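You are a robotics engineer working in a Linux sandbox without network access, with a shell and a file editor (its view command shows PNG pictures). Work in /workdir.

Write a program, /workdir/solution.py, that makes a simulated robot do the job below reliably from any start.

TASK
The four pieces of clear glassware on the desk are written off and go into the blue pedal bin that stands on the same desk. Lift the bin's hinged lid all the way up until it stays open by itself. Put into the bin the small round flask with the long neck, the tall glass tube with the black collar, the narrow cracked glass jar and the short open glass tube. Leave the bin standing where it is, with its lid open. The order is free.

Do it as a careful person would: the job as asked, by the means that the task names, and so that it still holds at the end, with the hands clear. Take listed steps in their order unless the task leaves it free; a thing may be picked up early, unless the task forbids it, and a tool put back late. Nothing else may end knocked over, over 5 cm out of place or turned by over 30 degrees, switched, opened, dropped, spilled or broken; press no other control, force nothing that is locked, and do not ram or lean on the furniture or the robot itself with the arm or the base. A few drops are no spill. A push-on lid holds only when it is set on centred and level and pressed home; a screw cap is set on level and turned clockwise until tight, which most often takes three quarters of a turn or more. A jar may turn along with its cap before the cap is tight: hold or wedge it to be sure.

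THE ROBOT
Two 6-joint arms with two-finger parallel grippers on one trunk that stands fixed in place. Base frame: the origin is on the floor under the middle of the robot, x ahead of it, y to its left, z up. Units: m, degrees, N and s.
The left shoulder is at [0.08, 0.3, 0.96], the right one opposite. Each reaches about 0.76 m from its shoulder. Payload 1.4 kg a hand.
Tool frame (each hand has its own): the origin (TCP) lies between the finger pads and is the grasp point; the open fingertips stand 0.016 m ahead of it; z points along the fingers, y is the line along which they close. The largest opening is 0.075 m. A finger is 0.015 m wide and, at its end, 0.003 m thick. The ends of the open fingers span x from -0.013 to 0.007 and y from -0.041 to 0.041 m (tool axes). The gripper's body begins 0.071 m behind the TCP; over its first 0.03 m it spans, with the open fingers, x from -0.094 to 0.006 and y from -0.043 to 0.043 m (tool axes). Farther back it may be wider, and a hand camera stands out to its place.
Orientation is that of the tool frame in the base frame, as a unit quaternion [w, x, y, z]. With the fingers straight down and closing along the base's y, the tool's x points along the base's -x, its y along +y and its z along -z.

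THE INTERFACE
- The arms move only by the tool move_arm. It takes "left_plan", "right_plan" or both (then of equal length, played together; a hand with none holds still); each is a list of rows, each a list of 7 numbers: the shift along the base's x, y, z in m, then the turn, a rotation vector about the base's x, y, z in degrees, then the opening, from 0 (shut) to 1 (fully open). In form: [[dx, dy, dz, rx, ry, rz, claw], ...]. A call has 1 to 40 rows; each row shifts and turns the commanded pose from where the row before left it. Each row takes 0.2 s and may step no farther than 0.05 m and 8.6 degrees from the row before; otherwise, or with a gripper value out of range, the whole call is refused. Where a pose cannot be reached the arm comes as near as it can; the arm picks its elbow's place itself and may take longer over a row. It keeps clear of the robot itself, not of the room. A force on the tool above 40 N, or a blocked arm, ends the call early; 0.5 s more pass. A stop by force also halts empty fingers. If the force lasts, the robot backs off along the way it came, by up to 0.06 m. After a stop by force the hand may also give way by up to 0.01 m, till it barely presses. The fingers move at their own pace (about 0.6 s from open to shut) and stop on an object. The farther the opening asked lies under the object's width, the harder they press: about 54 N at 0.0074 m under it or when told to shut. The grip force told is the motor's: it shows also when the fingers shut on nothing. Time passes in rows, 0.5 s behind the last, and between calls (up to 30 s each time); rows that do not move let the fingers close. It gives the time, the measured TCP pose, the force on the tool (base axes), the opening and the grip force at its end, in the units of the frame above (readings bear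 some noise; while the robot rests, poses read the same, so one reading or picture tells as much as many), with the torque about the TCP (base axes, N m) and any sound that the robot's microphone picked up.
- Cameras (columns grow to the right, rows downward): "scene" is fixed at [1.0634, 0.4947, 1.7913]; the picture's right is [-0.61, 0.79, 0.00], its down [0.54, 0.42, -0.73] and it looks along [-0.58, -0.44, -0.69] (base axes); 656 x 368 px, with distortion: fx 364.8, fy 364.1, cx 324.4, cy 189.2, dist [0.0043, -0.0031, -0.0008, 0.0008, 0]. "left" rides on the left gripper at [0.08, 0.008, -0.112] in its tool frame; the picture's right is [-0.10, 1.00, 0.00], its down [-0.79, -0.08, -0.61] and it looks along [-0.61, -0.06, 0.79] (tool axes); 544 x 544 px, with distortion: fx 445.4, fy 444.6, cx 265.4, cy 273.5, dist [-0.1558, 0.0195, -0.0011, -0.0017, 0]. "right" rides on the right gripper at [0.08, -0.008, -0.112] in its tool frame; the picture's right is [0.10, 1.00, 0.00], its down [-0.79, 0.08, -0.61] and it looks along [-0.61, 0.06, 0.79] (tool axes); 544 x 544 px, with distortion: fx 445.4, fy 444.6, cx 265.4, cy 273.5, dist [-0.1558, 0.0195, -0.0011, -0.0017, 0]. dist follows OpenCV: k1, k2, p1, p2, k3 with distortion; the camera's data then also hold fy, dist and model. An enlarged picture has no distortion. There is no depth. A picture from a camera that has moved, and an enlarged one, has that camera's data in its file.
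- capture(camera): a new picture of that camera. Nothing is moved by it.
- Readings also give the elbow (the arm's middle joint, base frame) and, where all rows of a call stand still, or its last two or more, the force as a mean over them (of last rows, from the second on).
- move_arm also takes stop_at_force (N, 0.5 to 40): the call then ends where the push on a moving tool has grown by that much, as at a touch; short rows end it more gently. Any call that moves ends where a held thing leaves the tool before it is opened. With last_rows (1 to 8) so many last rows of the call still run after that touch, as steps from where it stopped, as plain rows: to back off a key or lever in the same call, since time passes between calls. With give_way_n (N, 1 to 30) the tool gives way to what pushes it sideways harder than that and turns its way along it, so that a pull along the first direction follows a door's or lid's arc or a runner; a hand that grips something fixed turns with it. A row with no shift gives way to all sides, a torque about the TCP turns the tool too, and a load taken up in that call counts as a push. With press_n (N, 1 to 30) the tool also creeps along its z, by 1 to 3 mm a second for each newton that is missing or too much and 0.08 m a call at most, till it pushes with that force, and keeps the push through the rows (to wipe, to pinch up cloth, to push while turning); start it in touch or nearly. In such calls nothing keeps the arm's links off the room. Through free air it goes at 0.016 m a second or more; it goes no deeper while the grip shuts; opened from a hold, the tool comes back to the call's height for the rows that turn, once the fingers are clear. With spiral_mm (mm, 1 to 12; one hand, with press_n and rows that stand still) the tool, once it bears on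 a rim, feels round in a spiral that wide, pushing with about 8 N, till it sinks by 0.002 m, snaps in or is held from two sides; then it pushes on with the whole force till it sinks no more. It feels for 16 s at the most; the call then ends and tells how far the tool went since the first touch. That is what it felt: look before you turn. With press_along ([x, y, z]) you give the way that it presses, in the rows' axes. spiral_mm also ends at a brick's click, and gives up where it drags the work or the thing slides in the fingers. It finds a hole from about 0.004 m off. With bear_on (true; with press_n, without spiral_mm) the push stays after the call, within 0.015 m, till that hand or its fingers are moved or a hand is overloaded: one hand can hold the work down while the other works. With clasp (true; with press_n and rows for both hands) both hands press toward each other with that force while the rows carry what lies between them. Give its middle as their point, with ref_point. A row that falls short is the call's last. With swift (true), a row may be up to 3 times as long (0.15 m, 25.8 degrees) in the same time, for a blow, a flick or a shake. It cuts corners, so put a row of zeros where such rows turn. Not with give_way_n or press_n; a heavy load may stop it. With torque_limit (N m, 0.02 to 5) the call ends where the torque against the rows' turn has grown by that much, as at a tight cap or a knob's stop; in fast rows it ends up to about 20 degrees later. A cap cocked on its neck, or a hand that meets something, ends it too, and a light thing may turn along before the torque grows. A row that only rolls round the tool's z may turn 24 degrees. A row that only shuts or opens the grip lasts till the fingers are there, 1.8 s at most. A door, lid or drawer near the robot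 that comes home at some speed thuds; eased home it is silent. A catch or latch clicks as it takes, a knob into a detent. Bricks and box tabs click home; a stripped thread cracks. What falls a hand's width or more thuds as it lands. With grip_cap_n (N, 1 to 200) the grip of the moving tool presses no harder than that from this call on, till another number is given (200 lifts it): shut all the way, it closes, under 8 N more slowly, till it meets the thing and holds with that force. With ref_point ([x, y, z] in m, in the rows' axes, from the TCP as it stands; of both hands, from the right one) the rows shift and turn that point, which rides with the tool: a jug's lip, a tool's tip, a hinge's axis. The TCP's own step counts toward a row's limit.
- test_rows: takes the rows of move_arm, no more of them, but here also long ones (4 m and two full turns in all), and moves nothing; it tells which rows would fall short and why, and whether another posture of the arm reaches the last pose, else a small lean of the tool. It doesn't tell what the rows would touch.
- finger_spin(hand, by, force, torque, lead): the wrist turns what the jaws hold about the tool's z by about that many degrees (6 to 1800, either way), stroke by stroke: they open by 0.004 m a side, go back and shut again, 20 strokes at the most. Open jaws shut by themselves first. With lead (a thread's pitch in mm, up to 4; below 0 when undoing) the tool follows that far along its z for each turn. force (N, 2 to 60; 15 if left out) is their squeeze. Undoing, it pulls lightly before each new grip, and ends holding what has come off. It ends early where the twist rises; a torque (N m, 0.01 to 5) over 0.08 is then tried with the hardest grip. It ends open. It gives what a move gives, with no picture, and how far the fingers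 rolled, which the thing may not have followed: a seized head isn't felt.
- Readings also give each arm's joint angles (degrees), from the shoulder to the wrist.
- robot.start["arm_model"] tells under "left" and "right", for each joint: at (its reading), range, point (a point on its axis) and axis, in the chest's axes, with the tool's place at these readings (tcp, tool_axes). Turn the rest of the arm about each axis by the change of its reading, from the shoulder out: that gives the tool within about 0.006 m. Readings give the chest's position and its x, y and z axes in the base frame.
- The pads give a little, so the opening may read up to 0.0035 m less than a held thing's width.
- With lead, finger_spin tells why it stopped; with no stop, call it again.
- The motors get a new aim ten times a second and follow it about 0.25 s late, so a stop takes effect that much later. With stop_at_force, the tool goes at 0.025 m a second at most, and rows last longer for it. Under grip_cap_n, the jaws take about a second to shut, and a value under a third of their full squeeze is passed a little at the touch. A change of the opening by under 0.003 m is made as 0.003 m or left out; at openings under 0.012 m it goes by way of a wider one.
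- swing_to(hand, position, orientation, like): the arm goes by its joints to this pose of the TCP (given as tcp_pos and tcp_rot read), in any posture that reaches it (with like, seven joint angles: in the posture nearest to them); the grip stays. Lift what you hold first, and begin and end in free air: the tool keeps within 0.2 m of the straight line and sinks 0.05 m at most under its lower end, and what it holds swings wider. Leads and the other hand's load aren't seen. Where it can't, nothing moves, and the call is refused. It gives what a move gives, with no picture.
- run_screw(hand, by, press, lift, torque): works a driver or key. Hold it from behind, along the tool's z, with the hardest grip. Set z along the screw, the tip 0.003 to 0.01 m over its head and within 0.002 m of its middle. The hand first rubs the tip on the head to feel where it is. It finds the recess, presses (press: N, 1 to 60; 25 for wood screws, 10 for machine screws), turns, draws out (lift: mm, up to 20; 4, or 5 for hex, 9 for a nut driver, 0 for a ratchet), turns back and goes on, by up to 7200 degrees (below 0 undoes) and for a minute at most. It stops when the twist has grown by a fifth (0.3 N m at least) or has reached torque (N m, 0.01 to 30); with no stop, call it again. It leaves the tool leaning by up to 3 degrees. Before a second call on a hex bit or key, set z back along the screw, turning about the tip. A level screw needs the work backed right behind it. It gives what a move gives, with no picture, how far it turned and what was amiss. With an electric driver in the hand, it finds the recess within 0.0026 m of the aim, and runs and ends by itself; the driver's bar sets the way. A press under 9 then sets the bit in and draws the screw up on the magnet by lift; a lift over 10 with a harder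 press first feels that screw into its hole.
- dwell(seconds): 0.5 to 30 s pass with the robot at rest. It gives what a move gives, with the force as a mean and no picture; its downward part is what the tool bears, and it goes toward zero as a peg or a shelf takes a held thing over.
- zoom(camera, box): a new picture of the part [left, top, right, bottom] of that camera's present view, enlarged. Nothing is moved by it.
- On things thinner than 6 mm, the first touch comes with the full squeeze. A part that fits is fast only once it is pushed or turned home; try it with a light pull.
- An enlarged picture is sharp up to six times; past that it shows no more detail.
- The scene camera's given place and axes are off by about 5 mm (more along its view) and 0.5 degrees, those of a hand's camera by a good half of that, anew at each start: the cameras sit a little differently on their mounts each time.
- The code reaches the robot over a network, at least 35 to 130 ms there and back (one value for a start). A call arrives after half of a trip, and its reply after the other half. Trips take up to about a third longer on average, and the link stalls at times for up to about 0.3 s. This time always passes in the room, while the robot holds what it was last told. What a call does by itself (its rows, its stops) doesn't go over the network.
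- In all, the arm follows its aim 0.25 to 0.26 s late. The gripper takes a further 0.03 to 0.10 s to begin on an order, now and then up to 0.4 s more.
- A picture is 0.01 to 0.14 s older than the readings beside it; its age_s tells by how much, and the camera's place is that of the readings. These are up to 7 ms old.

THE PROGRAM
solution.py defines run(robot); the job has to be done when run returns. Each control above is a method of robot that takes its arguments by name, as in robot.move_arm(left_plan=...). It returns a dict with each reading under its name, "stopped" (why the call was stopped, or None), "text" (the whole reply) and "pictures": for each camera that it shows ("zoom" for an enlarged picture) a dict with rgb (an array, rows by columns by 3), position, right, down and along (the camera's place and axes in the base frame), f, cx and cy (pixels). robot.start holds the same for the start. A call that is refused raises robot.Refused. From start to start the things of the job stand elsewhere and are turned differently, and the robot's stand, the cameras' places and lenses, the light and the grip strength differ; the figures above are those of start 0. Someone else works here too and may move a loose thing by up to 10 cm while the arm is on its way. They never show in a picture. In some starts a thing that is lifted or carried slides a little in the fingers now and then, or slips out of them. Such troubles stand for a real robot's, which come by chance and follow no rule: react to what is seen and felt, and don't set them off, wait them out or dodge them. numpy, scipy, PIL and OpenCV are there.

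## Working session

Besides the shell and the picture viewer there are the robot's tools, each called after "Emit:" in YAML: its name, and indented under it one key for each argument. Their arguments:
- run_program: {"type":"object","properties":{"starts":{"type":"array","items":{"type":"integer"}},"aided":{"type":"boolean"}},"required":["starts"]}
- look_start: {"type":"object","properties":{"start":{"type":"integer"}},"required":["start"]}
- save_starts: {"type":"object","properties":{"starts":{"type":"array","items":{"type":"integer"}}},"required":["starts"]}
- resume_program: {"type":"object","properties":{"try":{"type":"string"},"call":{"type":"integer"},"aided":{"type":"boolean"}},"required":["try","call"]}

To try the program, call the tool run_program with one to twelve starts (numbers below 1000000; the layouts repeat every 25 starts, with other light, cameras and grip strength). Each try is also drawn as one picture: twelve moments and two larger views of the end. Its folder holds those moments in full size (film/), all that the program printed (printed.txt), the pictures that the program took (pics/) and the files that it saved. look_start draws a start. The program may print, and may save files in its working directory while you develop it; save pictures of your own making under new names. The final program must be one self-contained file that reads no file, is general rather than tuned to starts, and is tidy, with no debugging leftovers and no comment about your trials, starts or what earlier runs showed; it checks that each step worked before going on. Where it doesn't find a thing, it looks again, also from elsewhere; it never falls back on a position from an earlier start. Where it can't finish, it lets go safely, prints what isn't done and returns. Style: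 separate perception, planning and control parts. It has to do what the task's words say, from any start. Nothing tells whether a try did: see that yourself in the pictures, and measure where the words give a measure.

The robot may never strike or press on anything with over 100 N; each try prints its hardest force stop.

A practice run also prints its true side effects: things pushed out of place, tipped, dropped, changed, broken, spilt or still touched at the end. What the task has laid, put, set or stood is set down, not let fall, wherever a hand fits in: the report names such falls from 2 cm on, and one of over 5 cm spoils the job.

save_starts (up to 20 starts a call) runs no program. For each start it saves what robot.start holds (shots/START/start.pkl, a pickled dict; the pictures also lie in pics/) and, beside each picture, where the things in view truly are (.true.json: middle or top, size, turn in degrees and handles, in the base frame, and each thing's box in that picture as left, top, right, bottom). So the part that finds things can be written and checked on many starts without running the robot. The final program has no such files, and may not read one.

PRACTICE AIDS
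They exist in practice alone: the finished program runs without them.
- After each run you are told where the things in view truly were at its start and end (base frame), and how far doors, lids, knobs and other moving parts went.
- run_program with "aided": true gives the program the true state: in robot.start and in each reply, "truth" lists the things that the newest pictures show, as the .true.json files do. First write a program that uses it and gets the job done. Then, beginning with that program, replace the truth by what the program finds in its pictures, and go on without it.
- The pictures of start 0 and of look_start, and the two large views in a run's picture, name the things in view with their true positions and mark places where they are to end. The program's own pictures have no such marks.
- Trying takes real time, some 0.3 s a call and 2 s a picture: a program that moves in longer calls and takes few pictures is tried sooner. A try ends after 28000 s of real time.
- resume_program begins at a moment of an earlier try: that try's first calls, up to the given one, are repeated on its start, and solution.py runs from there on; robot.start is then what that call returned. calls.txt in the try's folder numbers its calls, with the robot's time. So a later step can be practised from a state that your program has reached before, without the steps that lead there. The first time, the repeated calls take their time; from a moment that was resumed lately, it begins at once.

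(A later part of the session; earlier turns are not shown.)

```bash
cd /workdir; cat dev/p2.py
```

```text
# ----------------------------------------------------------------------------
# Planning: kinematics and collision model
# ----------------------------------------------------------------------------

UPPER_ARM, FOREARM, WRIST_LINK = 0.264, 0.2523, 0.074
SHOULDER_OFFSET = 0.02
ELBOW_BEND = 13.8
WRIST_TO_TCP = np.array([0.044, 0.0, 0.1663])
FINGERTIP = np.array([-0.002, 0.0, 0.008])
# Working ranges, kept inside the joints' ends and away from singular postures.
JOINT_LOW = np.array([-85.0, -60.0, 22.0, -84.0, -75.0, -115.0])
JOINT_HIGH = np.array([85.0, 100.0, 160.0, 84.0, 75.0, 115.0])
PARKED = np.array([0.0, -28.0, 118.0, 55.0, 0.0, 0.0])

# Balls (x, y, z, radius) along the edges of each part, in that part's frame.
# A finger's y counts from its pad.
FINGER_BALLS = np.array(
    [(0.001, -0.001, 0.011, 0.005), (-0.006, -0.001, 0.010, 0.005),
     (0.001, 0.001, -0.008, 0.005), (-0.018, 0.001, -0.011, 0.005),
     (0.001, 0.006, -0.027, 0.005), (-0.036, 0.007, -0.031, 0.005),
     (0.000, 0.014, -0.046, 0.006), (-0.058, 0.014, -0.049, 0.006)]
    + [(x, 0.021, -0.064, 0.006) for x in (0.0, -0.029, -0.059, -0.088)])
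PALM_BALLS = np.array(
    [(x, y, -0.086, 0.012) for x in (-0.004, -0.031, -0.057, -0.084) for y in (-0.033, 0.033)]
    + [(-0.004, 0.0, -0.086, 0.012), (-0.084, 0.0, -0.086, 0.012), (-0.082, 0.0, -0.112, 0.014)]
    + [(-0.044, 0.0, z, 0.03) for z in (-0.115, -0.135, -0.155, -0.175)]
    + [(x, 0.0, -0.124 + x / 14, 0.008) for x in (0.005, 0.025, 0.045, 0.063)]
    + [(0.085, 0.0, -0.118, 0.017)])
WRIST_BALLS = np.array([(0, 0, 0, 0.034), (0, 0, 0.02, 0.029), (0, 0, 0.04, 0.029),
                        (-0.062, 0, 0.074, 0.038)])
FOREARM_BALLS = np.array([(-0.06 * (1 - z / FOREARM), 0, z, 0.035)
                          for z in (0.04, 0.09, 0.13, 0.16, 0.185, 0.205, 0.22, 0.235)]
                         + [(0, 0, 0, 0.045)])
TIP_BALLS = 8               # the first balls of a hand: the ends of both fingers


def arm_base(hand):
    return np.array([0.06, 0.3 if hand == "left" else -0.3, 0.96])


def attitude(yaw, pitch, roll=0.0):
    """Tool axes: fingers towards `yaw`, `pitch` below level, rolled about themselves."""
    return turn_about(2, yaw) @ turn_about(1, 90.0 + np.asarray(pitch)) @ turn_about(2, roll)


def bearing(hand, point):
    offset = point - arm_base(hand)
    return np.degrees(np.arctan2(offset[..., 1], offset[..., 0]))


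def link_frames(hand, q):
    """Origins and axes of the upper arm, forearm, wrist link and tool."""
    swing = turn_about(2, q[..., 0])
    upper = swing @ turn_about(1, q[..., 1])
    fore = swing @ turn_about(1, q[..., 1] + q[..., 2] - ELBOW_BEND)
    link = swing @ turn_about(1, q[..., 1] + q[..., 2] + q[..., 3])
    tool = link @ turn_about(0, q[..., 4]) @ turn_about(2, q[..., 5])
    shoulder = arm_base(hand) + SHOULDER_OFFSET * swing[..., 0]
    elbow = shoulder + UPPER_ARM * upper[..., 2]
    wrist = elbow + FOREARM * fore[..., 2]
    tcp = wrist + WRIST_LINK * link[..., 2] + tool @ WRIST_TO_TCP
    return (shoulder, upper), (elbow, fore), (wrist, link), (tcp, tool)


def tool_pose(hand, q):
    return link_frames(hand, q)[-1]


def joints_for(hand, tcp, axes):
    """Joint angles for tool poses; a pose too far away gives an elbow beyond its range."""
    centre = tcp - axes @ WRIST_TO_TCP - arm_base(hand)
    swing = np.degrees(np.arctan2(centre[..., 1], centre[..., 0]))
    rest = turn_about(2, -swing) @ axes
    lean = np.arctan2(rest[..., 0, 2], rest[..., 2, 2]) % (2 * np.pi)
    side = np.arcsin(np.clip(-rest[..., 1, 2], -1, 1))
    roll = np.arctan2(rest[..., 1, 0], rest[..., 1, 1])
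    out = np.hypot(centre[..., 0], centre[..., 1]) - SHOULDER_OFFSET - WRIST_LINK * np.sin(lean)
    up = centre[..., 2] - WRIST_LINK * np.cos(lean)
    cosine = (out ** 2 + up ** 2 - UPPER_ARM ** 2 - FOREARM ** 2) / (2 * UPPER_ARM * FOREARM)
    bend = np.arccos(np.clip(cosine, -1, 1)) - np.maximum(cosine - 1, 0)
    shoulder = np.arctan2(out, up) - np.arctan2(FOREARM * np.sin(bend),
                                                UPPER_ARM + FOREARM * np.cos(bend))
    elbow = bend + np.radians(ELBOW_BEND)
    return stack(swing, *np.degrees(np.broadcast_arrays(
        shoulder, elbow, lean - shoulder - elbow, side, roll)))


def overreach(q, spare=0.0):
    """Degrees by which postures lie outside the working ranges less `spare`."""
    return np.maximum(np.maximum(JOINT_LOW + spare - q, q - JOINT_HIGH + spare), 0).sum(-1)


@dataclass(frozen=True, eq=False)
class Body:
    """An arm with its finger opening and the piece that it holds (in the tool frame)."""
    hand: str
    opening: float = MAX_OPENING
    load: Piece = None

    def tool_balls(self):
        fingers = np.repeat(FINGER_BALLS, 2, axis=0)
        fingers[:, 1] = (fingers[:, 1] + self.opening / 2) * np.resize([1, -1], len(fingers))
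        parts = [fingers, PALM_BALLS]
        if self.load is not None:
            parts.append(np.column_stack(self.load.spheres()))
        return np.vstack(parts)

    def balls(self, q):
        """Centres (..., n, 3) and radii (n) of the balls that cover it; the tool's come first."""
        _, elbow, wrist, tool = link_frames(self.hand, q)
        groups = (tool, self.tool_balls()), (wrist, WRIST_BALLS), (elbow, FOREARM_BALLS)
        centres = [origin[..., None, :] + balls[:, :3] @ np.swapaxes(axes, -1, -2)
                   for (origin, axes), balls in groups]
        return np.concatenate(centres, -2), np.concatenate([b[:, 3] for _, b in groups])


def corner_gap(*excesses):
    """Signed distance to a convex solid, from the distances beyond each of its faces."""
    outside = np.sqrt(sum(np.maximum(e, 0) ** 2 for e in excesses))
    return outside + np.minimum(np.maximum.reduce(np.broadcast_arrays(*excesses)), 0)


def box_gap(points, low, high):
    return corner_gap(*(np.maximum(low[i] - points[..., i], points[..., i] - high[i])
                        for i in range(3)))


def rod_gap(points, start, end, radius):
    line = end - start
    offset = points - start
    share = np.clip(np.einsum("...i,...i", offset, line) / norm(line) ** 2, 0, 1)
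    return norm(offset - share[..., None] * line) - radius


def piece_gap(points, piece):
    offset = points - piece.foot
    height = offset @ piece.axis
    out = np.sqrt(np.maximum(norm(offset) ** 2 - height ** 2, 0))
    length = piece.kind.length
    gap = corner_gap(out - piece.kind.radius(length), np.abs(height - length / 2) - length / 2)
    belly, radius = max(piece.kind.profile, key=lambda ring: ring[1])
    return np.minimum(gap, np.hypot(out, height - belly) - radius - 0.002) if belly else gap


def bin_gap(points, bin_):
    """Distance to the bin's wall, hinge and pedal."""
    local = bin_.to_local(points)
    out = np.hypot(local[..., 0], local[..., 1])
    wall = corner_gap(np.maximum(out - BIN_RADIUS, MOUTH_RADIUS - out), local[..., 2] - BIN_HEIGHT)
    hinge = box_gap(local, (-0.045, 0.112, 0.31), (0.045, 0.135, 0.365))
    pedal = box_gap(local, (-0.043, -0.178, 0.0), (0.043, -0.12, 0.048))
    return np.minimum(wall, np.minimum(hinge, pedal))


def lid_gap(points, bin_, angle):
    """Distance to the lid with its tab; `angle` broadcasts against the points."""
    x, y, z = np.moveaxis(bin_.to_local(points) - HINGE, -1, 0)
    sine, cosine = np.sin(np.radians(angle)), np.cos(np.radians(angle))
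    along, above = z * sine - y * cosine, z * cosine + y * sine
    out = np.hypot(x, along - LID_RADIUS)
    disc = corner_gap(out - LID_RADIUS, np.abs(above - 0.006) - 0.009)
    dome = corner_gap(out - 0.1, np.abs(above - 0.018) - 0.018)
    tab = corner_gap(np.abs(x) - 0.04, np.abs(along - TAB_END + 0.02) - 0.02,
                     np.abs(above - 0.003) - 0.005)
    return np.minimum(disc, np.minimum(dome, tab))


@dataclass(frozen=True, eq=False)
class World:
    """What an arm has to keep clear of, placed as that arm's readings would meet it."""
    bin: Bin
    pieces: tuple
    idle_arm: tuple         # (start, end, radius) rods

    @property
    def desk(self):
        return self.bin.foot[2]

    def shifted(self, shift):
        return replace(self, bin=replace(self.bin, foot=self.bin.foot + shift),
                       pieces=tuple(piece.moved(shift) for piece in self.pieces))

    def without(self, kind):
        return replace(self, pieces=tuple(p for p in self.pieces if p.kind is not kind))

    def desk_gap(self, points):
        return corner_gap(0.42 - points[..., 0], points[..., 2] - self.desk)

    def fixed_gap(self, points):
        """Distance to the robot's trunk, its idle arm and the bounds of the workplace."""
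        x, y, z = np.moveaxis(points, -1, 0)
        sides = [0.0] + [piece.middle[1] for piece in self.pieces]
        gaps = [corner_gap(x - 0.14, z - 0.895), np.hypot(x, y) - 0.035, 0.89 - x,
                max(0.5, max(sides) + 0.25) - y, y - min(-0.7, min(sides) - 0.25)]
        return np.minimum.reduce(gaps + [rod_gap(points, *rod) for rod in self.idle_arm])

    def things_gap(self, points):
        return np.minimum.reduce([bin_gap(points, self.bin), self.fixed_gap(points)]
                                 + [piece_gap(points, piece) for piece in self.pieces])

    def gap(self, points):
        return np.minimum.reduce([self.things_gap(points), self.desk_gap(points),
                                  lid_gap(points, self.bin, self.bin.lid)])


def arm_rods(hand, q):
    """Coarse rods round an arm that stands still."""
    (shoulder, _), (elbow, _), (wrist, _), (tcp, axes) = link_frames(hand, q)
    palm = tcp + axes @ [-0.03, 0.0, -0.07]
    return (shoulder, elbow, 0.055), (elbow, wrist, 0.08), (wrist, palm, 0.095)


def self_gap(body, q, centres, radii):
    """Distance from the tool and its load to the arm's own foot and upper arm."""
    (shoulder, _), (elbow, _), _, _ = link_frames(body.hand, q)
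    count = len(body.tool_balls())
    gaps = rod_gap(centres[..., :count, :], shoulder[..., None, :], elbow[..., None, :], 0.045)
    return (gaps - radii[:count]).min(-1)


def clearance(world, body, q):
    centres, radii = body.balls(q)
    return np.minimum((world.gap(centres) - radii).min(-1), self_gap(body, q, centres, radii))


def lack(value, wanted):
    """Squared shortfall, in centimetres."""
    return (100 * np.maximum(wanted - value, 0)) ** 2


# ----------------------------------------------------------------------------
# Planning: paths, grasps, the lid's arc and the way into the bin
# ----------------------------------------------------------------------------

ROOMY, TIGHT = 0.05, 0.02   # wanted and least clearance of a free move
STAND_OFF = 0.065
LIFT = 0.04
CAMERA_PLACE = np.array([0.08, 0.0, -0.112])
CAMERA_DIP = 20.0           # from the fingers to the clear part of the picture


def plan_path(world, body, start, goal):
    """A smooth joint path that keeps clear, and keeps a load over the desk where it can."""
    ends = clearance(world, body, np.array([start, goal]))
    least = min(TIGHT, ends.min() - 0.004)
    allowed = overreach(np.array([start, goal])).max() + 2.0

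    def paths(bends, count):
        t = np.linspace(0, 1, count)[:, None]
        waves = np.sin(np.pi * t * [1, 2, 3])
        return start + t * (goal - start) + waves @ bends.reshape(-1, 3, 6)

    def cost(bends):
        q = paths(bends, 22)
        tcp, axes = tool_pose(body.hand, q)
        steps = norm(np.diff(tcp, axis=1)) + 0.002 * norm(np.diff(q, axis=1))
        from_start = np.pad(np.cumsum(steps, axis=1), ((0, 0), (1, 0)))
        wanted = np.minimum(ROOMY, np.minimum(ends[0] + 0.3 * from_start,
                                              ends[1] + 0.3 * (from_start[:, -1:] - from_start)))
        trouble = lack(clearance(world, body, q), wanted) + 0.3 * overreach(q) ** 2
        if body.load is not None:
            load_x = (tcp + axes @ body.load.middle)[..., 0]
            trouble += 0.03 * lack(load_x, min(load_x[0, 0], load_x[0, -1]))
        return 60 * (steps ** 2).sum(1) + 2 * trouble.mean(1) + trouble.max(1)

    found = []
    for scale in (0.5, 1.0, 1.5):
        spread = scale * np.outer([1.0, 0.4, 0.2], [15, 20, 25, 25, 15, 10]).ravel()
        bends, value = minimise(cost, np.zeros(18), spread, size=72, rounds=16, first=200)
        path = paths(bends, 120)[0]
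        gap = clearance(world, body, path).min()
        if gap >= least and overreach(path).max() <= allowed:
            found.append((value, path))
            if gap >= min(0.8 * ROOMY, ends.min() - 0.004):
                break
    if not found:
        raise Failed(f"no clear path for the {body.hand} arm")
    return min(found, key=lambda pair: pair[0])[1]


def plan_view(world, body, target, distance, yaw, dip, roll=0.0):
    """A posture whose hand camera has `target` in clear view, from about this direction."""
    def postures(p):
        sight = attitude(p[:, 0], p[:, 1], p[:, 3])
        axes = sight @ turn_about(1, CAMERA_DIP)
        camera = target - p[:, 2:3] * sight[..., 2]
        return joints_for(body.hand, camera - axes @ CAMERA_PLACE, axes), camera

    def cost(p):
        q, camera = postures(p)
        line = np.linspace(camera, target, 9, axis=1)[:, :6]
        hidden = np.minimum(bin_gap(line, world.bin), lid_gap(line, world.bin, world.bin.lid))
        return (lack(clearance(world, body, q), ROOMY + 0.015) + overreach(q, 8) ** 2
                + lack(hidden.min(1), 0.03) + (np.square((p - wish) / tolerance)).sum(1))

    wish, tolerance = np.array([yaw, dip, distance, roll]), np.array([20, 12, 0.04, 15])
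    best, _ = minimise(cost, wish, tolerance, first=400)
    q = postures(best[None])[0][0]
    if overreach(q) > 0 or clearance(world, body, q) < 0.035:
        raise Failed(f"no place from which the {body.hand} hand can look")
    return q


@dataclass(frozen=True, eq=False)
class Grasp:
    hand: str
    height: float           # of the grasp point along the piece
    axes: np.ndarray
    depth: float            # of the piece's axis behind the TCP
    cost: float

    def tcp(self, piece):
        return piece.at(self.height) + self.depth * self.axes[:, 2]


def retreat_direction(axes):
    """From a grasp to its stand-off: backwards, and less steeply than the fingers."""
    return -unit(axes[..., 2] * [1.0, 1.0, 0.5])


def plan_grasp(world, hand, piece):
    """The best grasp across the piece, with a clear way in and up; None if there is none."""
    others, body, length = world.without(piece.kind), Body(hand), piece.kind.length
    if piece.upright:
        depth, wish = 0.008, np.array([bearing(hand, piece.foot), 42.0, 0.0, length - 0.035])
        tolerance, starts = np.array([35, 12, 1, 0.006]), [wish]
    else:
        heading = np.degrees(np.arctan2(piece.axis[1], piece.axis[0]))
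        height = 0.03 if piece.kind is FLASK else length / 2
        depth, wish = 0.0, np.array([heading, 75.0, 0.0, height])
        tolerance = np.array([6, 25, 10, 0.004 if piece.kind is FLASK else 0.02])
        starts = [wish, wish + [180, 0, 0, 0]]

    def poses(p):
        axes = turn_about(2, p[:, 0]) @ turn_about(0, p[:, 2]) @ attitude(0.0, p[:, 1])
        tcp = piece.at(p[:, 3]) + depth * axes[..., 2]
        back = retreat_direction(axes) if piece.upright else -axes[..., 2]
        way = [tcp + share * STAND_OFF * back for share in (0.0, 0.5, 1.0)] + [tcp + LIFT * UP]
        return joints_for(hand, np.stack(way, 1), axes[:, None]), axes

    def gaps(q):
        centres, radii = body.balls(q)
        desk = others.desk_gap(centres) - radii
        desk[..., :2 * len(FINGER_BALLS)] += 0.03
        rest = np.minimum(others.things_gap(centres), lid_gap(centres, world.bin, world.bin.lid))
        own = piece_gap(centres[:, :3], piece) - radii
        return (np.minimum(desk + 0.01, rest - radii).min((1, 2)),
                own[..., 2 * len(FINGER_BALLS):].min((1, 2)))

    found = []
    for start in starts:
        def cost(p):
            q, _ = poses(p)
            around, own = gaps(q)
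            return (2 * lack(around, 0.04) + 2 * lack(own, 0.02) + overreach(q, 8).max(1) ** 2 / 8
                    + np.square((p - start) / tolerance).sum(1))

        best, value = minimise(cost, start, 1.2 * tolerance, first=800)
        q, axes = poses(best[None])
        around, own = gaps(q)
        if overreach(q).max() == 0 and around[0] > 0.008 and own[0] > 0.008:
            found.append(Grasp(hand, best[3], axes[0], depth, value))
    return min(found, key=lambda grasp: grasp.cost, default=None)


def held(piece, tcp, axes):
    """The piece in the frame of a tool at this pose."""
    return piece.moved(-axes.T @ tcp, axes.T)


@dataclass(frozen=True, eq=False)
class Delivery:
    way_in: np.ndarray      # joint path from over the mouth to the place of release
    clearance: float
    cost: float


def plan_delivery(world, body):
    """Lower the load into the bin as far as the arm reaches; None if it cannot."""
    hand, load, bin_ = body.hand, body.load, world.bin
    centres, radii = load.spheres()
    mouth = bin_.foot + BIN_HEIGHT * UP
    opened = Body(hand, min(body.opening + 0.025, MAX_OPENING))

    def postures(p):
        axes = attitude(p[..., 3], p[..., 4], p[..., 5])
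        return joints_for(hand, mouth + p[..., :3] - axes @ load.middle, axes)

    def ways(p, count):
        entry, release = np.moveaxis(postures(p.reshape(-1, 2, 6)), 1, 0)
        return entry[:, None] + np.linspace(0, 1, count)[:, None] * (release - entry)[:, None]

    def measures(q):
        tcp, axes = tool_pose(hand, q[:, [0, -1]])
        glass = tcp[..., None, :] + centres @ np.swapaxes(axes, -1, -2) - mouth
        over_rim = (glass[:, 0, :, 2] - radii).min(1)
        middle = glass[:, 1, len(centres) // 2]
        gap = np.minimum(clearance(world, body, q).min(1), clearance(world, opened, q[:, -1]))
        return gap, over_rim, MOUTH_RADIUS - np.hypot(middle[:, 0], middle[:, 1]), middle[:, 2]

    def cost(p):
        q = ways(p, 4)
        gap, over_rim, inside, level = measures(q)
        return (3 * lack(gap, 0.04) + 2 * lack(over_rim, 0.04) + 2 * lack(inside, 0.065)
                + overreach(q, 4).max(1) ** 2 / 4 + 40 * level
                + np.square(p[:, [5, 11]] / 40).sum(1) + np.square((q[:, 0] - q[:, -1]) / 40).sum(1))

    yaw = bearing(hand, mouth)
    near = -0.03 * attitude(yaw, 0.0)[:, 2]
    best, value = minimise(cost, [*near[:2], 0.1, yaw, 5, 0, *near[:2], 0.0, yaw, 25, 0],
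                           [0.025, 0.025, 0.025, 15, 15, 20] * 2, size=120, rounds=30, first=800)
    q = ways(best[None], 24)
    gap, _, inside, _ = measures(q)
    if overreach(q).max() > 0 or gap[0] < TIGHT or inside[0] < 0.045:
        return None
    return Delivery(q[0], gap[0], value)


@dataclass(frozen=True, eq=False)
class LidStroke:
    """Shut fingertips go under the lid's tab and push the lid round its hinge."""
    hand: str
    shape: np.ndarray       # yaw, pitch and roll at the start, halfway and the end; last contact
    cost: float = 0.0

    def pose(self, bin_, angle):
        tcp, axes = stroke_poses(self.shape[None], bin_, np.atleast_1d(angle).astype(float))
        return (tcp[0], axes[0]) if np.ndim(angle) else (tcp[0, 0], axes[0, 0])

    def ready_pose(self, bin_, away):
        tcp, axes = ready_poses(self.shape[None], bin_, away)
        return tcp[0], axes[0]


def stroke_poses(shapes, bin_, angles):
    t = np.clip(angles / LID_STOP, 0, 1)[:, None]
    blend = np.hstack([(1 - t) * (1 - 2 * t), 4 * t * (1 - t), t * (2 * t - 1)])
    yaw, pitch, roll = np.moveaxis(blend @ shapes[:, :9].reshape(-1, 3, 3), -1, 0)
    axes = attitude(yaw + bin_.heading, pitch, roll)
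    along = np.interp(angles, [5, 20], [2 * BIN_RADIUS + 0.004, 2 * BIN_RADIUS - 0.012])
    slide = np.interp(angles, [25, 85], [0.0, 1.0])
    contact = stack(slide * shapes[:, 9:10], -(along + slide * (shapes[:, 10:11] - along)), -0.008)
    return bin_.to_base(lid_to_bin(contact, angles)) - axes @ FINGERTIP, axes


def ready_poses(shapes, bin_, away):
    """Below the tab and `away` from the bin's wall."""
    tcp, axes = stroke_poses(shapes, bin_, np.zeros(1))
    return tcp[:, 0] + bin_.to_base(np.array([0.0, -away, -0.025])) - bin_.foot, axes[:, 0]


def plan_lid_stroke(world, hand):
    bin_, body = world.bin, Body(hand, 0.0)
    angles = np.array([0, 0, 0, 12, 25, 40, 55, 70, 82, LID_STOP + 2.0])
    wish = np.array([35, -5, 90, 35, -15, 45, 45, -20, 0, -0.01, 0.235])
    tolerance = np.array([20, 12, 15, 25, 20, 30, 25, 20, 30, 0.04, 0.04])

    def measures(shapes):
        tcp, axes = stroke_poses(shapes, bin_, angles)
        tcp[:, 0], tcp[:, 1] = (ready_poses(shapes, bin_, away)[0] for away in (0.06, 0.0))
        q = joints_for(hand, tcp, axes)
        centres, radii = body.balls(q)
        lid = lid_gap(centres, bin_, angles[:, None]) - radii
        rest = np.minimum(world.things_gap(centres), world.desk_gap(centres)) - radii
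        gaps = np.minimum(lid, rest)
        fingers = gaps[..., TIP_BALLS:2 * len(FINGER_BALLS)].min((1, 2))
        palm = np.minimum(gaps[..., 2 * len(FINGER_BALLS):].min(2),
                          self_gap(body, q, centres, radii)).min(1)
        return q, fingers, palm

    def cost(shapes):
        q, fingers, palm = measures(shapes)
        on_lid = LID_RADIUS - np.hypot(shapes[:, 9], shapes[:, 10] - LID_RADIUS)
        return (2 * lack(fingers, 0.012) + lack(palm, 0.04) + 4 * lack(on_lid, 0.018)
                + overreach(q, 10).max(1) ** 2 / 10 + np.square((shapes - wish) / tolerance).sum(1))

    best, value = minimise(cost, wish, tolerance, size=120, rounds=25, first=600)
    q, fingers, palm = measures(best[None])
    if overreach(q).max() > 0 or fingers[0] < -0.007 or palm[0] < 0.015:
        return None
    return LidStroke(hand, best, value)
```

```bash
cd /workdir; cat dev/deep2.py; echo ------; cat dev/x.py; echo ------; cat dev/p3.py; echo -----; cat dev/truth_eyes.py
```

```text
FLOOR=0.023
def refine_path(residuals, path, stiffness, rounds=60):
    """Damped Gauss-Newton for a smooth joint path whose postures each have their own residuals."""
    count = len(path)
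    steps = np.kron(np.diff(np.eye(count), axis=0), np.diag(stiffness))
    smooth = steps.T @ steps
    def total(q):
        return np.square(residuals(q)).sum() + q.ravel() @ smooth @ q.ravel()
    damping, cost = 0.05, total(path)
    for _ in range(rounds):
        values = residuals(path + np.vstack([np.zeros(6), 0.01 * np.eye(6)])[:, None])
        slopes = np.moveaxis(values[1:] - values[0], 0, 1) / 0.01
        normal = smooth + block_diag(*(slopes @ np.swapaxes(slopes, 1, 2)))
        gradient = apply(slopes, values[0]).ravel() + smooth @ path.ravel()
        for _ in range(8):
            trial = path - np.linalg.solve(normal + damping * np.eye(path.size), gradient).reshape(-1, 6)
            if (value := total(trial)) < cost:
                break
            damping *= 4
        else:
            break
        path, cost, gain, damping = trial, value, cost - value, damping / 3
        if gain < 1e-4 * cost:
            break
    return path, cost
from scipy.linalg import block_diag
def hanging(kind,slant,bite):
    down=turn_about(1,slant)[:,2]
    top=np.array([-0.002,0,0.007])-(bite-0.009)*down
    return Piece(kind,top+kind.length*down,-down)
def funnel_gaps(world,body,q):
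    centres,radii=body.balls(q);n=len(body.tool_balls())
    local=world.bin.to_local(centres);out=np.hypot(local[...,0],local[...,1])
    gap=np.concatenate([corner_gap(MOUTH_RADIUS-out[...,:n],local[...,:n,2]-BIN_HEIGHT),
        corner_gap(out[...,n:]-BIN_RADIUS,MOUTH_RADIUS-out[...,n:],local[...,n:,2]-BIN_HEIGHT)],-1)
    return np.minimum(gap,lid_gap(centres,world.bin,world.bin.lid))-radii
def load_state(world,body,q):
    tcp,axes=tool_pose(body.hand,q);foot=tcp+axes@body.load.foot;up=axes@body.load.axis
    low=foot[...,2]-body.load.kind.radius(0)*np.hypot(up[...,0],up[...,1])-world.desk-FLOOR
    return low,foot,up
def plan_descent(world,body,roll,wt=1.0,soft=0.005,end=0.004,N=30):
    levels=np.linspace(BIN_HEIGHT-FLOOR+0.03,end,N);t=np.linspace(0,1,N)
    def res(q):
        g=funnel_gaps(world,body,q);low,foot,up=load_state(world,body,q)
        x=(0.012-g)/soft
        return np.concatenate([np.logaddexp(0,x),((low-levels)/0.012)[...,None],wt*up[...,:2]/0.1*np.clip(4*t-3,0,1)[:,None],
            np.maximum(JOINT_LOW+1.5-q,0)+np.maximum(q-JOINT_HIGH+1.5,0)],-1)
    q=stack(bearing(body.hand,world.bin.foot),5+58*t**0.7,55-20*t,0,0,roll);q[:,3]=125+35*t-q[:,1]-q[:,2]
    q,c=refine_path(res,q,np.array([.6,.35,.25,.3,.3,.2]))
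    low,foot,up=load_state(world,body,q)
    return q,c,low[-1],np.degrees(np.arccos(up[-1,2])),funnel_gaps(world,body,np.linspace(q[:-1],q[1:],4)).min((0,2))
------
np.set_printoptions(precision=3,suppress=True,linewidth=170)
def tr(robot,name):
    r=robot.capture(camera='scene');T={t['name']:t for t in r['truth']};return T
def best_plan(world,hand,piece,bite,wt,end,slants=(-15,0,15,30,45,60)):
    R=[];w=world.without(piece.kind)
    for al in slants:
        load=hanging(piece.kind,al,bite);body=Body(hand,2*piece.kind.radius(1),load)
        yaw=np.arange(-180,180,5.);axes=attitude(yaw,90-al);tcp=piece.foot-axes@load.foot
        way=np.stack([tcp,tcp-0.06*axes[...,2],tcp+0.05*UP],1);q=joints_for(hand,way,axes[:,None])
        c,r=Body(hand).balls(q);g=(w.gap(c)-r).min((1,2))
        cost=overreach(q,8).max(1)*10+lack(g,0.04)+np.abs(q[:,0,5])/100+np.abs(q[:,0,4])/50;i=cost.argmin()
        if cost[i]>8: continue
        for roll in(0,50,110):
            path,c,low,tilt,gg=plan_descent(w,body,roll,wt,end=end);R.append((c,al,low,tilt,gg.min(),path,load,tcp[i],axes[i]))
    return min(R,key=lambda r:r[0])
def deliver(j,kind,hand,bite=0.018,wt=1,end=0.004,slants=(-15,0,15,30,45,60)):
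    robot=j.robot;arm=j.arms[hand];world=j.world(hand);name=[n for n in NAMES if NAMES[n] is kind][0]
    piece=j.pieces[kind];c,al,low,tilt,g,path,load,tcp,axes=best_plan(world,hand,piece,bite,wt,end,slants)
    print('==',name,hand,'slant',al,'fall %.3f tilt %.0f gap %.4f'%(low,tilt,g),path[-1].round())
    arm.set_opening(0.07);arm.travel(world,joints_for(hand,tcp-0.06*axes[:,2],axes));robot.capture(camera=hand)
    arm.slide(tcp,step=TOUCH_STEP);arm.settle(tcp,0.002);print(' at grasp',(arm.pose[0]-tcp)*1000)
    arm.set_opening(0);print(' grip',arm.opening);robot.capture(camera=hand)
    arm.load=held(piece,*arm.pose);del j.pieces[kind]
    def rep(tag):
        T=tr(robot,name);p,R=arm.pose;m=p+R@arm.load.middle;up=R@arm.load.axis;t=T.get(name,{});b=T['broken glass bin']
        print(' ',tag,'lag',((p-arm.aim[0])*1000).round(),'rot',Rotation.from_matrix(R@arm.aim[1].T).as_rotvec(degrees=True).round(),'pred',m,'%.0f'%np.degrees(np.arccos(up[2])),'true',t.get('centre'),t.get('tilt'),'bin',b['centre'],b.get('tilt'),'F',arm.reading[hand+'_force'],arm.reading.get('heard') or '')
    rep('shut');arm.slide(arm.aim[0]+0.05*UP);rep('lift')
    arm.travel(j.world(hand),path[0]);rep('entry');robot.capture(camera=hand)
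    for a,b in((0,5),(5,9),(9,12),(12,15)):
        arm.follow(*tool_pose(hand,path[a:b+1]),TOUCH_STEP);rep(b);robot.capture(camera=hand)
    arm.set_opening(arm.opening+0.012);rep('open');arm.load=None
    arm.follow(*tool_pose(hand,path[::-1][:13]),NEAR_STEP);T=tr(robot,name);print('  end',T.get(name,{}).get('centre'),T.get(name,{}).get('tilt'),T['broken glass bin']['centre']);robot.capture(camera=hand)
    j.park(hand)
def run(robot):
    j=Job(robot);robot.start['pictures']['scene']=robot.capture(camera='scene')['pictures']['scene']
    j.binned={None};j.eyes.save=lambda:0;j.bin=j.eyes.find_bin(None);j.pieces={k:j.eyes._piece(k) for k in KINDS}
    for k,h in ((JAR,'left'),(SHORT_TUBE,'left'),(FLASK,'right'),(TALL_TUBE,'right')):
        try: deliver(j,k,h)
        except Failed as e: print(e);break
------
# ----------------------------------------------------------------------------
# Control
# ----------------------------------------------------------------------------

FREE_STEP, NEAR_STEP, TOUCH_STEP = 0.03, 0.014, 0.008   # metres a row
GRIP_FORCE = 25.0


class Arm:
    """Sends one arm along poses and keeps track of the pose last commanded."""

    def __init__(self, robot, hand):
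        self.robot, self.hand = robot, hand
        self.reading = robot.start
        self.aim = self.pose
        self.claw = min(self.opening / MAX_OPENING, 1.0)
        self.load = None

    @property
    def pose(self):
        w, x, y, z = self.reading[self.hand + "_tcp_rot"]
        return (np.array(self.reading[self.hand + "_tcp_pos"]),
                Rotation.from_quat([x, y, z, w]).as_matrix())

    @property
    def opening(self):
        return self.reading[self.hand + "_opening"]

    @property
    def joints(self):
        return joints_for(self.hand, *self.aim)

    @property
    def body(self):
        return Body(self.hand, self.opening, self.load)

    def send(self, rows, **options):
        for first in range(0, len(rows), 40):
            plan = [[*map(float, row), float(self.claw)] for row in rows[first:first + 40]]
            self.reading = self.robot.move_arm(**{self.hand + "_plan": plan}, **options)
            if self.reading["stopped"]:
                self.aim = self.pose
                raise Failed(f"the {self.hand} arm stopped: {self.reading['stopped']}")

    def follow(self, places, turns, step):
        """Pass through these poses at `step` a row, easing in and out."""
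        places = np.vstack([self.aim[0], places])
        turns = Rotation.from_matrix(np.concatenate([self.aim[1][None], turns]))
        swings = (turns[1:] * turns[:-1].inv()).as_rotvec(degrees=True)
        rows = np.maximum(norm(np.diff(places, axis=0)) / step, norm(swings) / (200 * step))
        progress = np.concatenate([[0], np.cumsum(rows + 1e-6)])
        count = int(progress[-1]) + 3
        pace = np.minimum(np.minimum(np.arange(count), np.arange(count)[::-1]) + 1, 3)
        marks = np.concatenate([[0], np.cumsum(pace) / pace.sum()]) * progress[-1]
        places = np.column_stack([np.interp(marks, progress, column) for column in places.T])
        turns = Slerp(progress, turns)(marks)
        self.send(np.hstack([np.diff(places, axis=0),
                             (turns[1:] * turns[:-1].inv()).as_rotvec(degrees=True)]))
        self.aim = places[-1], turns[-1].as_matrix()

    def follow_joints(self, path, step):
        self.follow(*tool_pose(self.hand, path), step)
        if norm(self.pose[0] - self.aim[0]) > 0.035:
            self.aim = self.pose
            raise Failed(f"the {self.hand} arm did not arrive")

    def travel(self, world, goal):
        if np.abs(goal - self.joints).max() > 0.5:
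            self.follow_joints(plan_path(world, self.body, self.joints, goal), FREE_STEP)

    def slide(self, tcp, axes=None, step=NEAR_STEP):
        self.follow(tcp[None], (self.aim[1] if axes is None else axes)[None], step)

    def settle(self, tcp, within=0.004):
        """Make up for what the soft joints leave of a move to `tcp`."""
        for _ in range(2):
            error = tcp - self.pose[0]
            if norm(error) > within:
                self.slide(self.aim[0] + 0.8 * error * min(1, 0.015 / norm(error)), step=TOUCH_STEP)

    def set_opening(self, opening):
        self.claw = float(np.clip(opening / MAX_OPENING, 0, 1))
        self.send(np.zeros((6, 6)), grip_cap_n=GRIP_FORCE)


class Job:
    def __init__(self, robot):
        self.robot = robot
        self.eyes = Eyes(robot)
        self.arms = {hand: Arm(robot, hand) for hand in HANDS}
        self.bin = None
        self.pieces = {}
        self.binned = set()
        # From the scene camera's places to where each arm's readings meet them.
        self.offsets = {}

    def world(self, hand):
        idle = self.arms[HANDS[1 - HANDS.index(hand)]]
        world = World(self.bin, tuple(self.pieces.values()), arm_rods(idle.hand, idle.joints))
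        return world.shifted(self.offsets.get(hand, np.zeros(3)))

    def unfold(self):
        """Draw both hands back from the desk and up."""
        for arm in self.arms.values():
            arm.follow_joints(np.linspace(arm.joints, PARKED, 30), FREE_STEP)

    def park(self, hand):
        self.arms[hand].travel(self.world(hand), PARKED)

    def survey(self):
        self.bin = self.eyes.find_bin(self.bin)
        wanted = [kind for kind in KINDS if kind not in self.binned]
        self.pieces.update({p.kind: p for p in self.eyes.find_pieces(self.bin, wanted)})

    def sight_bin(self, hand):
        """Measure the bin from where this hand is now."""
        seen = self.eyes.bin_from(hand, self.arms[hand].pose[0], self.world(hand).bin)
        self.offsets[hand] = seen.foot - self.bin.foot
        return seen

    def inspect_bin(self, hand):
        arm, world = self.arms[hand], self.world(hand)
        target = world.bin.to_base(np.array([0.0, 0.0, BIN_HEIGHT]))
        arm.travel(world, plan_view(world, arm.body, target, 0.36, bearing(hand, target), 5))
        return self.sight_bin(hand)

    def open_lid(self):
        strokes = [plan_lid_stroke(self.world(hand), hand) for hand in HANDS]
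        stroke = min(filter(None, strokes), key=lambda s: s.cost)
        hand, arm = stroke.hand, self.arms[stroke.hand]
        arm.set_opening(0.0)
        self.inspect_bin(hand)
        stroke = plan_lid_stroke(self.world(hand), hand)
        arm.travel(self.world(hand), joints_for(hand, *stroke.ready_pose(self.world(hand).bin, 0.06)))
        bin_ = self.sight_bin(hand)
        arm.slide(*stroke.ready_pose(bin_, 0.025))
        bin_ = self.sight_bin(hand)
        tcp, axes = stroke.ready_pose(bin_, 0.0)
        arm.slide(tcp, axes, TOUCH_STEP)
        arm.settle(tcp)
        self.sight_bin(hand)
        marks = [0, 10, 25, 50, 75, 88, LID_STOP + 2]
        for start, end in zip(marks, marks[1:]):
            arm.follow(*stroke.pose(bin_, np.linspace(start, end, 12)), TOUCH_STEP)
            self.bin = self.eyes.find_bin(self.bin)
            print('lid', end, self.bin.lid, ((arm.pose[0] - arm.aim[0]) * 1000).round(), self.bin.foot, self.bin.heading)
        arm.slide(arm.aim[0] - 0.06 * bin_.to_base(np.array([0.5, 1.0, 0.0])) + 0.06 * bin_.foot)
        self.bin = self.eyes.find_bin(self.bin)
        self.inspect_bin(hand)
        self.park(hand)

    def choose(self):
        options = []
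        for kind in self.pieces:
            for hand in HANDS:
                world = self.world(hand)
                piece = next(p for p in world.pieces if p.kind is kind)
                grasp = plan_grasp(world, hand, piece)
                if grasp:
                    options.append((grasp.cost, kind, hand))
        return min(options, key=lambda o: o[0])[1:]

    def bin_piece(self, kind, hand):
        arm = self.arms[hand]
        if hand not in self.offsets:
            self.inspect_bin(hand)
        world = self.world(hand)
        piece = next(p for p in world.pieces if p.kind is kind)
        grasp = plan_grasp(world, hand, piece)
        arm.set_opening(MAX_OPENING)
        yaw = np.degrees(np.arctan2(grasp.axes[1, 2], grasp.axes[0, 2]))
        arm.travel(world, plan_view(world, arm.body, piece.middle, 0.31, yaw, 25))
        piece = self.eyes.piece_from(hand, arm.pose[0], piece, world)
        back = retreat_direction(grasp.axes)
        arm.travel(world, joints_for(hand, grasp.tcp(piece) + STAND_OFF * back, grasp.axes))
        piece = self.eyes.piece_from(hand, arm.pose[0], piece, world)
        arm.slide(grasp.tcp(piece) + 0.035 * back)
        piece = self.eyes.piece_from(hand, arm.pose[0], piece, world)
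        arm.slide(grasp.tcp(piece), step=TOUCH_STEP)
        arm.settle(grasp.tcp(piece))
        piece = self.eyes.piece_from(hand, arm.pose[0], piece, world)
        arm.set_opening(0.0)
        print(kind.name, hand, 'grip', arm.opening, arm.reading[hand + '_grasp_force'])
        arm.load = held(piece, *arm.pose)
        del self.pieces[kind]
        arm.slide(arm.aim[0] + LIFT * UP)
        self.eyes.piece_from(hand, arm.pose[0], piece, world)
        world = self.world(hand)
        delivery = plan_delivery(world, arm.body)
        arm.travel(world, delivery.way_in[0])
        self.eyes.piece_from(hand, arm.pose[0], piece, world)
        arm.follow_joints(delivery.way_in, NEAR_STEP)
        self.sight_bin(hand)
        arm.set_opening(arm.opening + 0.025)
        print('released', arm.reading.get('heard'), ((arm.pose[0] - arm.aim[0]) * 1000).round())
        arm.load = None
        self.binned.add(kind)
        self.park(hand)

    def run(self):
        self.unfold()
        self.survey()
        self.open_lid()
        while self.pieces:
            self.survey()
            self.bin_piece(*self.choose())


def run(robot):
    Job(robot).run()
-----
import pickle,atexit
NAMES={'volumetric flask':FLASK,'viscometer tube':TALL_TUBE,'cracked jar':JAR,'corrosion tube':SHORT_TUBE}
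class Eyes:
    def __init__(s,robot):
        s.robot=robot;s.t={};s.log=[];s.note(robot.start,'start');atexit.register(s.save)
    def save(s): pickle.dump(s.log,open('log.pkl','wb'))
    def note(s,r,tag,**kw):
        for t in r.get('truth',[]): s.t[t['name']]=t
        s.log.append(dict(tag=tag,pics=r['pictures'],truth=dict(s.t),**kw));s.save();return r
    def _bin(s):
        t=s.t['broken glass bin'];return Bin(np.array([*t['centre'][:2],DESK_Z]),t['yaw'],s.t['broken glass bin lid']['now'])
    def _piece(s,k):
        t=s.t[[n for n in NAMES if NAMES[n] is k][0]];return Piece(k,np.array([*t['centre'][:2],DESK_Z]))
    def find_bin(s,g): s.note(s.robot.capture(camera='scene'),'scene');return s._bin()
    def find_pieces(s,b,kinds):
        if len(kinds)==4 and b.lid<5 or len(kinds)==3:
            c=s.robot.start['pictures']['scene']
            P=np.array([(x,b.foot[1]+y,z) for x in(0.45,0.78) for y in(-0.45,0.45) for z in(0.73,0.9)])-c['position']
            u=c['cx']+c['f']*(P@c['right'])/(P@c['along']);v=c['cy']+c['f']*(P@c['down'])/(P@c['along'])
            u0,u1,v0,v1=max(u.min(),0),min(u.max(),656),max(v.min(),0),min(v.max(),368)
            for a in np.linspace(u0,u1-218,int(np.ceil((u1-u0)/214))):
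                for d in np.linspace(v0,v1-122,int(np.ceil((v1-v0)/118))):
                    s.note(s.robot.zoom(camera='scene',box=[int(max(a,0)),int(max(d,0)),int(max(a,0))+218,int(max(d,0))+122]),'tile')
        return [s._piece(k) for k in kinds]
    def bin_from(s,h,tcp,g): s.note(s.robot.capture(camera=h),'bin',hand=h,tcp=tcp);return s._bin()
    def piece_from(s,h,tcp,p,w): s.note(s.robot.capture(camera=h),'piece',hand=h,tcp=tcp,kind=p.kind.name);return s._piece(p.kind)
```

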